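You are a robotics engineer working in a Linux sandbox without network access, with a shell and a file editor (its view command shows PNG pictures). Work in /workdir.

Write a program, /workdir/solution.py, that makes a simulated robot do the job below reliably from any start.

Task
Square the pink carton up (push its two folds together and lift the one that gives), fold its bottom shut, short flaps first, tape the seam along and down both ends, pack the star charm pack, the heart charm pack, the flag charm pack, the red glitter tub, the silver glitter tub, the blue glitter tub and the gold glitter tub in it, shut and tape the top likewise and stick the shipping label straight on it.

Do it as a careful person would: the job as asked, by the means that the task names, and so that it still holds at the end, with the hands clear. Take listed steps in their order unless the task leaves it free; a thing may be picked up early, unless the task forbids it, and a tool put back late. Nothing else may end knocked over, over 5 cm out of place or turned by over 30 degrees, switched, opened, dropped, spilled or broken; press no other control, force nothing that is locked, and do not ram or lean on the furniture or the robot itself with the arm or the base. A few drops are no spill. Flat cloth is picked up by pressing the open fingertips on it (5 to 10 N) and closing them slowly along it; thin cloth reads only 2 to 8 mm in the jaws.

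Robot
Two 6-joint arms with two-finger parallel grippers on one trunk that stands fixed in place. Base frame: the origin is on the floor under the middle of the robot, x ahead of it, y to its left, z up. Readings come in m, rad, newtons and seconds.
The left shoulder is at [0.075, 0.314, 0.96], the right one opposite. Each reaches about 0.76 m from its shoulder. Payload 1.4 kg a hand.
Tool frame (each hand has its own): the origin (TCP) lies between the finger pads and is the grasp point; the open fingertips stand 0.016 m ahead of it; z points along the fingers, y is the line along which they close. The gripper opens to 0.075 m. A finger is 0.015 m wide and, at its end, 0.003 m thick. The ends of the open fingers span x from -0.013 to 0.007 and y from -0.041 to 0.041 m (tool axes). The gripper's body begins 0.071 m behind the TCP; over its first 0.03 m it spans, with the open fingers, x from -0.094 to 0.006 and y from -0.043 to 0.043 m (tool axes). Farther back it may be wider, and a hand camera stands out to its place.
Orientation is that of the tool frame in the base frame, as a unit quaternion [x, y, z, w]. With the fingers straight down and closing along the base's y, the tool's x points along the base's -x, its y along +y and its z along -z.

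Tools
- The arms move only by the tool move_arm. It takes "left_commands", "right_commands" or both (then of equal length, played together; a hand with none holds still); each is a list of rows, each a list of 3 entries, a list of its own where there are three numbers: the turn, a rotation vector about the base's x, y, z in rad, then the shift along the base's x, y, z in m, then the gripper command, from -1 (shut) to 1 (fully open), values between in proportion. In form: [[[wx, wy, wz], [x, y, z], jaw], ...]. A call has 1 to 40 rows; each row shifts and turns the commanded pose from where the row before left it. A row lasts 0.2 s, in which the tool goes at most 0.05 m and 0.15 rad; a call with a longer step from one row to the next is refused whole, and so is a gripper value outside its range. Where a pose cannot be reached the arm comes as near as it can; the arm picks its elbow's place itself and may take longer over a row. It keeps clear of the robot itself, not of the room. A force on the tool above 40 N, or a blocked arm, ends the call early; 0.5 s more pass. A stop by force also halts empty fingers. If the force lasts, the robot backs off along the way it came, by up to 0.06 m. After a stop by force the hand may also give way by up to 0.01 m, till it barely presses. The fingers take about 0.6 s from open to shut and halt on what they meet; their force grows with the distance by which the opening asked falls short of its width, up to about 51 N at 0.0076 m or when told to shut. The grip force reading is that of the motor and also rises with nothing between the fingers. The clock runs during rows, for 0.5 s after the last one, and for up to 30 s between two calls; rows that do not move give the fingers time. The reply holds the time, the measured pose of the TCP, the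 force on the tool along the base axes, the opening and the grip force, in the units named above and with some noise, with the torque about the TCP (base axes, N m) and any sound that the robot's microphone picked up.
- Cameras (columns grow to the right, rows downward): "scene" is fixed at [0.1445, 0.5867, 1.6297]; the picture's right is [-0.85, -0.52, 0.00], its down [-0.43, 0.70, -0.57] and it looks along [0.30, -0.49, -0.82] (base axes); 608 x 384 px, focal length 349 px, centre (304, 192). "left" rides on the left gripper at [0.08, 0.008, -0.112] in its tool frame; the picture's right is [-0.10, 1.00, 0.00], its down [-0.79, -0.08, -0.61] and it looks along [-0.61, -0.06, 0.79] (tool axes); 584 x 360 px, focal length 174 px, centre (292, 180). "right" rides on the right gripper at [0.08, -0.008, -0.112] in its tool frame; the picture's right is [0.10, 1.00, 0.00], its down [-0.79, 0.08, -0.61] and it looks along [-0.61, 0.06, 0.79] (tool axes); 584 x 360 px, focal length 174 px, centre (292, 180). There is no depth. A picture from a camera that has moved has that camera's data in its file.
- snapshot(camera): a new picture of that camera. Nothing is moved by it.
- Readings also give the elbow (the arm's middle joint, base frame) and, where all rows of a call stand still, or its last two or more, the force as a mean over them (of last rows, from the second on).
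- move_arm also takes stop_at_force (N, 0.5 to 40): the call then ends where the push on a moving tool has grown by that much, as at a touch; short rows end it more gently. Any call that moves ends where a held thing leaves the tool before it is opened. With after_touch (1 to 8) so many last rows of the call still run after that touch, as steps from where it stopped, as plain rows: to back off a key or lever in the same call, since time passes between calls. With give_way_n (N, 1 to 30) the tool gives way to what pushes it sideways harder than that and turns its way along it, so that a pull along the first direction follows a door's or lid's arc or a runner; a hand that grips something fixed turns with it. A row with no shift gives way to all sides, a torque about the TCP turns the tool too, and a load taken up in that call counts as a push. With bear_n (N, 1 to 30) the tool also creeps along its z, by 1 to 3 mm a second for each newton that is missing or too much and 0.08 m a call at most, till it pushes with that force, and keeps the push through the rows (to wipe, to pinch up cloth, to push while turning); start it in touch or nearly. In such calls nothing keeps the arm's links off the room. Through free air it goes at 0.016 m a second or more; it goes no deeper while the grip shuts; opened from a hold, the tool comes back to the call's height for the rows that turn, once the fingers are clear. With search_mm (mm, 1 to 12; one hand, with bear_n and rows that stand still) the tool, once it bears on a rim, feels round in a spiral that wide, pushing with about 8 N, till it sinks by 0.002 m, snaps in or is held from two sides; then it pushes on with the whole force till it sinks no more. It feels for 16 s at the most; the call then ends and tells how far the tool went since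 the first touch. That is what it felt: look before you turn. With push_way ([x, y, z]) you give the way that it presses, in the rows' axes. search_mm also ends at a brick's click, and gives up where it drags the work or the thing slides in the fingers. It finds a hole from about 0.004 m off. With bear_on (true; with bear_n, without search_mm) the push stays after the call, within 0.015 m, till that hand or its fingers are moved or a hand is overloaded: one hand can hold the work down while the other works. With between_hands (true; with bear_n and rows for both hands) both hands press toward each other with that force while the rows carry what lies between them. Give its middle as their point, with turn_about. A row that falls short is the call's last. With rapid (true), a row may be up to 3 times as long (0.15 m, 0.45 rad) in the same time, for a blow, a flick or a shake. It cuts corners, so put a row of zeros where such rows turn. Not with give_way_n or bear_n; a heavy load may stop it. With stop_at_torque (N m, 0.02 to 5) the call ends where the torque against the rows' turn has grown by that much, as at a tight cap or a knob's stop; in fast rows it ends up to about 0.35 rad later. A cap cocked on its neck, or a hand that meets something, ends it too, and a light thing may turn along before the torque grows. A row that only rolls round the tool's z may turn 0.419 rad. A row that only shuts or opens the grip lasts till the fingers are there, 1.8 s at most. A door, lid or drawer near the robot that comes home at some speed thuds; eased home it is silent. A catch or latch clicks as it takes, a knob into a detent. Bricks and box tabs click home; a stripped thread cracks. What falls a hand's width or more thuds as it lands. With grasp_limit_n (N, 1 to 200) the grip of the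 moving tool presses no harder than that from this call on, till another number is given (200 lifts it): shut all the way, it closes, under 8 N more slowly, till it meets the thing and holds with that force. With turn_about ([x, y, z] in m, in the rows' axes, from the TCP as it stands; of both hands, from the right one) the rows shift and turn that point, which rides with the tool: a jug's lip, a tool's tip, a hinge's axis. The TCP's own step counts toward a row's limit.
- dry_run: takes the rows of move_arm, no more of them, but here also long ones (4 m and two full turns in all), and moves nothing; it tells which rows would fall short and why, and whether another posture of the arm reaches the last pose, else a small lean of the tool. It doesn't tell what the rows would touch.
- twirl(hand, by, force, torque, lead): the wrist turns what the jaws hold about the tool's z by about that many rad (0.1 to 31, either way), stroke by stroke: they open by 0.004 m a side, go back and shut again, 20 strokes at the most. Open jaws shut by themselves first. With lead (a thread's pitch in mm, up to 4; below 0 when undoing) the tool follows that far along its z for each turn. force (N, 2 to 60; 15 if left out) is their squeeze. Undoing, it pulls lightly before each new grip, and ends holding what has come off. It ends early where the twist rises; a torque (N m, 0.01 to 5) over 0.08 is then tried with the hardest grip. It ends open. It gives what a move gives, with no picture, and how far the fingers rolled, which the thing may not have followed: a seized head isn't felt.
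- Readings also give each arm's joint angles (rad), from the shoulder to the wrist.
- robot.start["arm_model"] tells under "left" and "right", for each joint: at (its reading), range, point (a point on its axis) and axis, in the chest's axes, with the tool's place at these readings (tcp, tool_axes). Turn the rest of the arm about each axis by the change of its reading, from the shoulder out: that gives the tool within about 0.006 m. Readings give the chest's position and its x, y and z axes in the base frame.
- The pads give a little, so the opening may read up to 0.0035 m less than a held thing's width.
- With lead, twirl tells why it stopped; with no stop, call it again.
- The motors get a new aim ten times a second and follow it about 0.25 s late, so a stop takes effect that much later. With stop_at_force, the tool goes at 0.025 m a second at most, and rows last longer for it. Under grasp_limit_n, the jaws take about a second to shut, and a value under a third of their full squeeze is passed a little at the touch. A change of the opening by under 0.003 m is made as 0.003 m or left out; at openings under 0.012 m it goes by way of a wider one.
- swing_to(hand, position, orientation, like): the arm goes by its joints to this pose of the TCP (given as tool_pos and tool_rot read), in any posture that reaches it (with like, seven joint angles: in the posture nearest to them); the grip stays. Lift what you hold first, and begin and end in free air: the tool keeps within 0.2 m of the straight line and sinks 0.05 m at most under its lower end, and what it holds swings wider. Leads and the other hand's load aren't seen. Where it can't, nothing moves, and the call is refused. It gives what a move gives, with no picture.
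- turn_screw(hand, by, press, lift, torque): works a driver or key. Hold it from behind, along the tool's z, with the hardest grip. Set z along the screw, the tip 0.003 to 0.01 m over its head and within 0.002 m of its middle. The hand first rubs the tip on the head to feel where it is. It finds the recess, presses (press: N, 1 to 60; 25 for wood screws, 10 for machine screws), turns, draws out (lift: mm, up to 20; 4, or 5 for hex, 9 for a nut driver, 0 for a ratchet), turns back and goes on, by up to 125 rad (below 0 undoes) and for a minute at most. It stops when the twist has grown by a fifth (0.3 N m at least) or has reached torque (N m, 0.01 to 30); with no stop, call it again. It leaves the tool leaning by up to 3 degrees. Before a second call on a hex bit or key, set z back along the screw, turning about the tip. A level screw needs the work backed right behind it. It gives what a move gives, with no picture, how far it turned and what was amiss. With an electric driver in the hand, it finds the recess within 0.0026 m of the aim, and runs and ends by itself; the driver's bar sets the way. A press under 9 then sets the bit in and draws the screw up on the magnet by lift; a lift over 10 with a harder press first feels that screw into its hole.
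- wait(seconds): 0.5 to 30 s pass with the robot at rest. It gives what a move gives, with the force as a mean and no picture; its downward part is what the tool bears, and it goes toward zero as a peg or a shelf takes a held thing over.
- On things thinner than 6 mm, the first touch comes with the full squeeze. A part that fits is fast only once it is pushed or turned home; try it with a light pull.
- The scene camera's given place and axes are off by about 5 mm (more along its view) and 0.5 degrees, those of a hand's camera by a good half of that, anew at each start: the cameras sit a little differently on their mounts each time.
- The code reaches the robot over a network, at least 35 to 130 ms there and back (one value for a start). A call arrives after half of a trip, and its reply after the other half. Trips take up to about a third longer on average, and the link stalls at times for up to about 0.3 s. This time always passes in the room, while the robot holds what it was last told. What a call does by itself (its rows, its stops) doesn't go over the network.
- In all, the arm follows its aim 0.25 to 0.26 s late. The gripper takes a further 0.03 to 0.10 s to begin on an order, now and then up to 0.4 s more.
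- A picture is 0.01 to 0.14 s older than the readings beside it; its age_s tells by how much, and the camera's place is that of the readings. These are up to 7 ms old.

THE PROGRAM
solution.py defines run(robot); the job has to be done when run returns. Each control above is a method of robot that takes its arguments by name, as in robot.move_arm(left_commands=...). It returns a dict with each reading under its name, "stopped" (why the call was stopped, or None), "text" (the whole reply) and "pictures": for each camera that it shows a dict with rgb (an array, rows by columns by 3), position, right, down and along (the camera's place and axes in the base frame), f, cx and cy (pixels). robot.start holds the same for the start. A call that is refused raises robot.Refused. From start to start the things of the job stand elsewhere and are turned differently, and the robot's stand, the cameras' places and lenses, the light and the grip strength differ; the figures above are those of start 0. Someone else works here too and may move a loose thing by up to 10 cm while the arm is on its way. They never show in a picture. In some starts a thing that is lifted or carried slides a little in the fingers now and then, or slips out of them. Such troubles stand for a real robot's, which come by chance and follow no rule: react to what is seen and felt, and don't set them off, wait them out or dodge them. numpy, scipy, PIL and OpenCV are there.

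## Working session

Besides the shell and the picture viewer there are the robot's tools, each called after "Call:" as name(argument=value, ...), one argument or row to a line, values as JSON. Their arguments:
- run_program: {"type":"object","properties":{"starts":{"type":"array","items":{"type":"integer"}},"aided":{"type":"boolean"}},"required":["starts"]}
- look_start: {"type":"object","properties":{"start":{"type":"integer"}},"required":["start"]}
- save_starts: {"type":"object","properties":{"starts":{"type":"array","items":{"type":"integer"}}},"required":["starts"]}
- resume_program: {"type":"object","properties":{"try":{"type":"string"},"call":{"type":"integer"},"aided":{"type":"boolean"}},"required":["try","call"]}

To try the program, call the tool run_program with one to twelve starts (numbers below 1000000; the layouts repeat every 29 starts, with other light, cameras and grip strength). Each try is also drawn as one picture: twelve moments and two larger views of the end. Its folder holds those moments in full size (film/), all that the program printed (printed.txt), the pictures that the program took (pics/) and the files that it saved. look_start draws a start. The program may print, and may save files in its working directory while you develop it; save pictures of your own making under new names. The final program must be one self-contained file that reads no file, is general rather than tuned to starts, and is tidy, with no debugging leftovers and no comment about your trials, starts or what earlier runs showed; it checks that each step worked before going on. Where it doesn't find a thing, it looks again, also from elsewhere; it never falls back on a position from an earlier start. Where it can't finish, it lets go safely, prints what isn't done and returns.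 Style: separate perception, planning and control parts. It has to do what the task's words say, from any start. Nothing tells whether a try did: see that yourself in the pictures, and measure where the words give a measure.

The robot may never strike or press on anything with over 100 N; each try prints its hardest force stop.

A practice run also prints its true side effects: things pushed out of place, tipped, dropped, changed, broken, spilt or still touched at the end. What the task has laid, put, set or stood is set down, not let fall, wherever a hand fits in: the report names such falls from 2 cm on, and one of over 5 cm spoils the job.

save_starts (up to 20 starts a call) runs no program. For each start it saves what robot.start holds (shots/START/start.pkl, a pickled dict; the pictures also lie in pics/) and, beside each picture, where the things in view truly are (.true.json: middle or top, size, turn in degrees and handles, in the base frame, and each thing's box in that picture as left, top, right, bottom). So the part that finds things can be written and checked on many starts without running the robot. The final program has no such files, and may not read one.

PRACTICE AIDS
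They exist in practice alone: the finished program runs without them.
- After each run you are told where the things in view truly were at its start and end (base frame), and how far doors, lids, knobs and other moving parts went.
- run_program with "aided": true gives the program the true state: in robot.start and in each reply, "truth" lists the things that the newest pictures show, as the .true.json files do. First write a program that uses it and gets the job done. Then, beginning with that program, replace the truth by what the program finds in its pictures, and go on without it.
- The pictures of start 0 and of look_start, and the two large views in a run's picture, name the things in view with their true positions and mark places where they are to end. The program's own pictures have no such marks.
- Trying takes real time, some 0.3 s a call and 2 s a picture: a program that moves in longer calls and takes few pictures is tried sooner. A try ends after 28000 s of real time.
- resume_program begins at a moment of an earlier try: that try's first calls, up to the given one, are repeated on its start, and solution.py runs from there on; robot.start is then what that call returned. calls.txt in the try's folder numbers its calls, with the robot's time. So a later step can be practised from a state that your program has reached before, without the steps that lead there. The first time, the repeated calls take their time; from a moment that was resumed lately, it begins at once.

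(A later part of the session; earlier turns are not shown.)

```bash
cd /workdir; ls; wc -l prog/*.py src/*.py solution.py
```

```text
calib.pkl
calib.py
calib2.py
calib3.py
corr.pkl
edges.pkl
fake.py
fake2.py
fk.py
lay.py
mont.py
pics
poses.pkl
pr.sh
prog
rect.py
runs
shots
show.py
solution.py
src
start0
t1.py
t10.py
t11.py
t12.py
t13.py
t14.py
t15.py
t16.py
t17.py
t18.py
t19.py
t2.py
t20.py
t21.py
t22.py
t23.py
t2b.py
t3.py
t4.py
t5.py
t5b.py
t6.py
t7.py
t8.py
t9.py
top.py
tv.py
up.py
v
vk.py
   212 prog/a_geometry.py
   192 prog/b_things.py
   264 prog/c_sight.py
   162 prog/d_finders.py
    50 prog/e_routes.py
     1 prog/f_poses.py
   196 prog/g_rig.py
   184 src/ctl.py
    98 src/dev.py
   106 src/exp.py
   147 src/exp2.py
    28 src/exp3.py
    31 src/exp4.py
   132 src/kin.py
    63 src/route.py
   144 src/vis.py
    21 solution.py
  2031 total
```

```bash
cd /workdir; cat prog/a_geometry.py prog/b_things.py
```

```text
"""Squares up a flat carton, tapes its bottom, packs it, tapes its top and labels it, with two soft arms."""
import copy
import itertools
import re
from dataclasses import dataclass, replace

import cv2
import numpy as np

# ---------------------------------------------------------------------------------------------------------------------
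# Geometry and kinematics. Lengths are in metres; angles are in degrees, except joint values and rotation vectors.
# ---------------------------------------------------------------------------------------------------------------------

HANDS = ("left", "right")
SIDE = {"left": 1.0, "right": -1.0}
OTHER = {"left": "right", "right": "left"}
X, Y, Z = np.eye(3)
DOWN = np.diag([-1.0, 1.0, -1.0])
TABLE = 0.74


def vec(*values):
    return np.array(values, float)


def unit(v):
    return np.asarray(v, float) / np.linalg.norm(v)


def sin(angle):
    return np.sin(np.radians(angle))


def cos(angle):
    return np.cos(np.radians(angle))


def bearing(v):
    return np.degrees(np.arctan2(v[1], v[0]))


def wrap(angle, period=360.0):
    return (angle + period / 2) % period - period / 2


def matrix(turn):
    return cv2.Rodrigues(np.asarray(turn, float))[0]


def rot(axis, angle):
    return matrix(np.asarray(axis, float) * np.radians(angle))


def rotvec(R):
    skew = vec(R[2, 1] - R[1, 2], R[0, 2] - R[2, 0], R[1, 0] - R[0, 1]) / 2
    return skew if np.trace(R) > 2.9999 else cv2.Rodrigues(np.ascontiguousarray(R))[0].ravel()


def frame(p=(0, 0, 0), R=None):
    T = np.eye(4)
    T[:3, 3] = p
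    if R is not None:
        T[:3, :3] = R
    return T


def twist(values):
    """The small displacement given by a shift and a rotation vector."""
    return frame(values[:3], matrix(values[3:]))


def upright(place, yaw, height=TABLE):
    return frame((place[0], place[1], height), rot(Z, yaw))


def inv(T):
    return frame(-T[:3, :3].T @ T[:3, 3], T[:3, :3].T)


def apply(T, points):
    return np.asarray(points, float) @ T[:3, :3].T + T[:3, 3]


def shifted(T, shift):
    return frame(T[:3, 3] + shift, T[:3, :3])


def axes(z, x=None, y=None):
    """The orientation with its z exactly and its x or y as nearly as given."""
    z = unit(z)
    x = np.cross(y, z) if x is None else np.asarray(x, float)
    x = unit(x - np.dot(x, z) * z)
    return np.column_stack([x, np.cross(z, x), z])


def pointing(yaw=0.0, pitch=0.0, roll=0.0, spin=0.0):
    """A tool's orientation: pitched forward from straight down, leant to the left by roll, turned to a yaw."""
    return rot(Z, yaw) @ rot(Y, -pitch) @ rot(X, roll) @ DOWN @ rot(Z, spin)


def blend(A, B, s):
    return frame(A[:3, 3] + s * (B[:3, 3] - A[:3, 3]), matrix(s * rotvec(B[:3, :3] @ A[:3, :3].T)) @ A[:3, :3])


def gap(A, B):
    """Distance and angle (rad) between two poses."""
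    return np.linalg.norm(B[:3, 3] - A[:3, 3]), np.linalg.norm(rotvec(B[:3, :3] @ A[:3, :3].T))


def block(low, high):
    return np.array(list(itertools.product(*zip(low, high))), float)


def drum(centre, radius, low, high, corners=24):
    around = np.linspace(0, 360, corners, endpoint=False)
    return np.array([(centre[0] + radius * cos(a), centre[1] + radius * sin(a), z) for z in (low, high) for a in around])


class Arm:
    """Closed-form kinematics of one arm; joint values as the robot reads them, without the fixed third."""

    LOW = vec(-2.583, -1.536, 0.035, -1.536, 0.035, -2.059)
    HIGH = vec(3.019, 2.059, 3.054, 1.536, 3.107, 2.059)
    UPPER, FORE, FORE_TILT = 0.264, np.hypot(0.245, 0.06), np.arctan2(0.06, 0.245)
    WRIST, TCP = 0.074, vec(0.044, 0.0, 0.1663)
    STIFFNESS = vec(320, 320, 320, 16, 14, 10.5)
    FLEX = vec(0, 0, 0, 0.009, 0.011, 0.018)
    EFFORT = vec(7, 7, 7, 2.2, 1.8, 0.8)
    AHEAD = np.array([[0.0, 0, 1], [0, 1, 0], [-1, 0, 0]])

    def __init__(self, hand):
        self.sign = -SIDE[hand]
        self.base = vec(0.06, 0.3 * SIDE[hand], 0.96)

    def links(self, q):
        """Shoulder, elbow, wrist pitch and wrist centre points, and the tool's pose."""
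        R = matrix(Z * self.sign * q[0])
        shoulder = self.base + R @ (0.02 * X)
        R = R @ matrix(Y * q[1])
        elbow = shoulder + R @ (self.UPPER * Z)
        R = R @ matrix(Y * (q[2] - np.pi / 2))
        pitch = elbow + R @ vec(0.245, 0, 0.06)
        R = R @ matrix(Y * q[3])
        centre = pitch + R @ (self.WRIST * X)
        R = R @ matrix(Z * self.sign * (np.pi / 2 - q[4])) @ matrix(X * self.sign * q[5]) @ self.AHEAD
        return shoulder, elbow, pitch, centre, frame(centre + R @ self.TCP, R)

    def pose(self, q):
        return self.links(q)[-1]

    def jacobian(self, q):
        shoulder, elbow, pitch, centre, T = self.links(q)
        level = vec(-np.sin(self.sign * q[0]), np.cos(q[0]), 0)
        wrist = np.cross(level, unit(centre - pitch))
        pivots = np.array([self.base, shoulder, elbow, pitch, centre, centre])
        turns = np.array([self.sign * Z, level, level, level, self.sign * wrist, self.sign * T[:3, 2]])
        return np.hstack([np.cross(turns, T[:3, 3] - pivots), turns]).T

    def torques(self, q, point, force):
        """The joint torques of a force at a point of the tool."""
        return self.jacobian(q).T @ np.r_[force, np.cross(self.pose(q)[:3, :3] @ point, force)]

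    def sag(self, q):
        """How far the wrist bends under the hand's own weight, unseen by the motors."""
        return self.FLEX * self.torques(q, vec(-0.03, 0, -0.09), -9.5 * Z)

    def solve(self, T):
        """Joint values for a pose and the least room (rad) they have to their ends; negative if out of reach."""
        R = T[:3, :3]
        w = T[:3, 3] - R @ self.TCP - self.base
        heading = np.arctan2(w[1], w[0])
        M = matrix(-heading * Z) @ R @ self.AHEAD.T
        pitch = np.arctan2(-M[2, 0], M[0, 0])
        yaw = np.arcsin(min(1.0, max(-1.0, M[1, 0])))
        roll = np.arctan2(-M[1, 2], M[1, 1])
        if pitch < -np.pi / 2:
            pitch += 2 * np.pi
        r = np.hypot(w[0], w[1]) - 0.02 - self.WRIST * np.cos(pitch)
        h = w[2] + self.WRIST * np.sin(pitch)
        cosine = (r * r + h * h - self.UPPER ** 2 - self.FORE ** 2) / (2 * self.UPPER * self.FORE)
        bend = np.arccos(min(1.0, max(-1.0, cosine)))
        q2 = np.arctan2(r, h) - np.arctan2(self.FORE * np.sin(bend), self.UPPER + self.FORE * np.cos(bend))
        q3 = bend + self.FORE_TILT
        q = vec(self.sign * heading, q2, q3, pitch - q2 - q3 + np.pi / 2, np.pi / 2 - self.sign * yaw, self.sign * roll)
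        room = min((q - self.LOW).min(), (self.HIGH - q).min(), bend - 0.1)
        return q, (room if cosine < 1 else 0.9 - cosine)

    def displaced(self, T, change):
        """The pose that the tool has when the joints differ by this much from those that give T."""
        q = self.solve(T)[0]
        return self.pose(q + change) @ inv(self.pose(q)) @ T


ARMS = {hand: Arm(hand) for hand in HANDS}


@dataclass
class Bias:
    """How the truth differs from an arm's readings: joint offsets, a shift, and the camera's place on the tool."""

    arm: Arm
    mount: np.ndarray
    offsets: np.ndarray
    shift: np.ndarray

    def true(self, read, change=0.0):
        q = self.arm.solve(read)[0]
        return shifted(self.arm.displaced(read, self.offsets + self.arm.sag(q) + change), self.shift)

    def read(self, true, change=0.0):
        T = shifted(true, -self.shift)
        return self.arm.displaced(T, change - self.offsets - self.arm.sag(self.arm.solve(T)[0]))
from a_geometry import *

# ---------------------------------------------------------------------------------------------------------------------
# Models of the robot's hands and of the things of the job
# ---------------------------------------------------------------------------------------------------------------------

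TIP = vec(0.0, 0.0, 0.016)
TIP_CORNERS = block((-0.008, -0.003, 0.016), (0.007, 0.003, 0.016))[::2]
HAND_BALLS = np.array([(-0.035, 0.0, -0.052, 0.036), (-0.044, 0.0, -0.1, 0.052), (-0.044, 0.0, -0.14, 0.045),
                       (0.03, 0.0, -0.125, 0.022), (0.085, 0.0, -0.12, 0.028)])
FINGER_BALLS = np.array([(-0.002, 0.002, 0.009, 0.008), (-0.008, 0.005, -0.008, 0.014), (-0.02, 0.006, -0.03, 0.023)])


def balls(hand, q, opening, load=()):
    """Spheres (x, y, z, radius) that wrap a forearm, its hand and what it carries."""
    _, elbow, pitch, centre, T = ARMS[hand].links(q)
    fingers = [(FINGER_BALLS + [0, opening / 2, 0, 0]) * [1, side, 1, 1] for side in (1, -1)]
    local = np.vstack([HAND_BALLS, *fingers, np.reshape(load, (-1, 4))])
    arm = [[*(elbow + s * (pitch - elbow)), 0.045] for s in np.linspace(0, 1, 5)] + [[*centre, 0.045]]
    return np.vstack([np.column_stack([apply(T, local[:, :3]), local[:, 3]]), arm])


def finger_parts(opening):
    """The two fingers as a camera sees them, each in two convex pieces, in the tool's frame."""
    def section(depth, thickness):
        return block((-0.008 - 0.93 * depth, 0.0006, 0.016 - depth), (0.004, thickness, 0.016 - depth))[::2]

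    tip, middle, root = section(0, 0.003), section(0.025, 0.0077), section(0.062, 0.023)
    return [(np.vstack(ends) + Y * opening / 2) * [1, side, 1] for side in (1, -1) for ends in ((tip, middle), (middle, root))]


def hand_parts(opening):
    roots = [block((-0.07, opening / 2, -0.072), (0.0, opening / 2 + 0.024, -0.046)) * [1, side, 1] for side in (1, -1)]
    body = [block((-0.094, -0.05, -0.095), (-0.004, 0.05, -0.062)), block((-0.075, -0.03, -0.15), (-0.01, 0.03, -0.09))]
    return finger_parts(opening) + roots + body


class Solid:
    """A box-shaped obstacle between two corners given in a frame."""

    def __init__(self, T, low, high):
        self.pose, self.back, self.low, self.high = T, inv(T), np.array(low, float), np.array(high, float)

    def corners(self):
        return apply(self.pose, block(self.low, self.high))

    def distance(self, points):
        p = apply(self.back, points)
        beyond = np.maximum(self.low - p, p - self.high)
        return np.linalg.norm(np.maximum(beyond, 0), axis=-1) + np.minimum(beyond.max(-1), 0)


LONG, SHORT, WALL, FLAP, BOARD, SLOT = 0.22, 0.15, 0.102, 0.076, 0.0037, 0.003
SIDES = ("left", "right", "near", "far")


@dataclass(frozen=True)
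class Carton:
    """The carton. Its frame lies in the rim of the end being worked on, x along the long walls, z out of that end.

    Standing, that end is up and `place` is under its middle; lying, it faces the robot at a yaw of -90 and `place`
    is the middle of the lower wall. `lean` is how far the short walls are from square, nearly 90 when it is flat.
    """

    place: tuple
    yaw: float
    lean: float = 0.0
    standing: bool = True
    floored: bool = False
    flaps: tuple = (0.0, 0.0, 0.0, 0.0)

    def folded(self, **angles):
        return replace(self, flaps=tuple(angles.get(side, angle) for side, angle in zip(SIDES, self.flaps)))

    def angle(self, side):
        return self.flaps[SIDES.index(side)]

    def across(self):
        return vec(sin(self.lean), cos(self.lean), 0)

    def depth(self):
        return WALL + (BOARD / 2 if self.floored else FLAP)

    def frame(self):
        if self.standing:
            return upright(self.place, self.yaw, TABLE + self.depth())
        lower = upright(self.place, self.yaw, TABLE + BOARD) @ frame(R=rot(X, 90))
        return lower @ frame(self.across() * SHORT / 2 + Z * WALL / 2)

    def hinge(self, side):
        """The frame of a wall's upper hinge in the carton's own: y out of the wall, z along the open flap."""
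        sign = 1 if side in ("left", "far") else -1
        if side in ("left", "right"):
            return frame(sign * (self.across() * SHORT / 2 + BOARD / 2 * Y), axes(Z, y=sign * Y))
        normal = sign * np.cross(self.across(), Z)
        return frame(sign * LONG / 2 * X + BOARD / 2 * normal - 0.004 * Z, axes(Z, y=normal))

    def flap(self, side, angle=None):
        """The frame of a flap folded inward by an angle: y out of its outer face, z from its hinge to its edge."""
        return self.frame() @ self.hinge(side) @ frame(R=rot(X, self.angle(side) if angle is None else angle))

    def parts(self):
        """The corners of the walls, of the flaps at the working end and of those at the other, four of each."""
        walls, upper, lower, whole = [], [], [], self.frame()
        for side, angle in zip(SIDES, self.flaps):
            hinge = whole @ self.hinge(side)
            half, height = (LONG / 2, WALL) if side in ("left", "right") else (SHORT / 2, WALL - 0.008)
            flap = block((SLOT - half, -BOARD / 2, 0), (half - SLOT, BOARD / 2, FLAP))
            walls.append(apply(hinge, block((-half, -BOARD / 2, -height), (half, BOARD / 2, 0))))
            upper.append(apply(hinge @ frame(R=rot(X, angle)), flap))
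            lower.append(apply(hinge @ frame(-height * Z, rot(X, 90 if self.floored else 180)), flap))
        return walls + upper + lower

    def upper_face(self):
        """The faces that are up while the carton lies flat."""
        return [part[[2, 3, 6, 7]] for part in self.parts()[::2]]

    def solid(self):
        points = apply(inv(self.frame()), np.vstack(self.parts()))
        return Solid(self.frame(), points.min(0), points.max(0))


def disc(u, v):
    return np.hypot(u, v)


def square(u, v):
    return np.maximum(abs(u), abs(v))


@dataclass(frozen=True)
class Kind:
    """A thing that is known by its top: its height, half its width, and rings (from, to, colour) round its middle."""

    name: str
    height: float
    half: float
    shape: object
    zones: tuple
    symmetry: float = 0.0


def pack(name, ground, emblem):
    zones = (-1, 0.008, emblem), (0.018, 0.0235, ground), (0.0235, 0.0265, "edge"), (0.027, 0.032, "not " + ground)
    return Kind(name + " charm pack", 0.026, 0.025, square, zones, 90.0)


def tub(name, lid):
    zones = (0.009, 0.015, lid), (0.017, 0.02, "pale"), (0.019, 0.022, "edge"), (0.023, 0.028, "not pale")
    return Kind(name + " glitter tub", 0.036, 0.02, disc, zones + ((0.021, 0.026, "not " + lid),))


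GOODS = (pack("star", "teal", "pale"), pack("heart", "cream", "red"), pack("flag", "charcoal", "red"),
         tub("red", "red"), tub("silver", "white"), tub("blue", "blue"), tub("gold", "yellow"))
LABEL = Kind("shipping label", 0.075, 0.045, lambda u, v: np.maximum(abs(u) - 0.015, abs(v)),
             ((-1, 0.022, "pale"), (0.025, 0.029, "white"), (0.0285, 0.0315, "edge"), (0.032, 0.038, "not pale")), 180.0)
ROLL = Kind("tape roll", 0.053, 0.051, disc, ((0.01, 0.027, "blue"), (0.036, 0.048, "orange"), (0.049, 0.053, "edge")))


@dataclass(frozen=True)
class Thing:
    kind: Kind
    place: np.ndarray
    yaw: float = 0.0

    def solid(self):
        half = self.kind.half
        return Solid(upright(self.place, self.yaw), (-half, -half, 0), (half, half, self.kind.height))


class Gun:
    """The tape gun in its own frame: x from the handle toward the roller, z along the roll's axis, up as it lies."""

    HEIGHT, WEIGHT, WIDTH = TABLE + 0.029, 3.6, 0.023
    HUB, ROLLER, BALANCE, HANDLE_Y = vec(0.036, 0.0115, 0), vec(0.1435, -0.0525, 0), vec(0.03, 0, 0), -0.017
    BALLS = np.array([(0.036, 0.0115, 0, 0.058), (0.135, -0.045, 0, 0.034), (0.09, -0.02, 0, 0.04),
                      *[(x, -0.017, 0, 0.02) for x in (-0.05, -0.08, -0.11, -0.14)]])
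    ROLL = drum(HUB, 0.052, -0.0245, 0.0245)
    HANDLE = np.vstack([block((-0.153, -0.017 - y, -z), (-0.028, -0.017 + y, z)) for y, z in ((0.011, 0.01), (0.005, 0.016))])

    @classmethod
    def parts(cls, G):
        return {"orange": [apply(G, cls.ROLL)], "blue": [apply(G, cls.HANDLE)]}

    @classmethod
    def spheres(cls, G):
        return np.column_stack([apply(G, cls.BALLS[:, :3]), cls.BALLS[:, 3]])

    @staticmethod
    def solids(G):
        return [Solid(G, (-0.016, -0.04, -0.029), (0.088, 0.063, 0.029)), Solid(G, (0.08, -0.063, -0.029), (0.154, 0, 0.029)),
                Solid(G, (-0.153, -0.029, -0.029), (0.0, -0.005, 0.017))]
```

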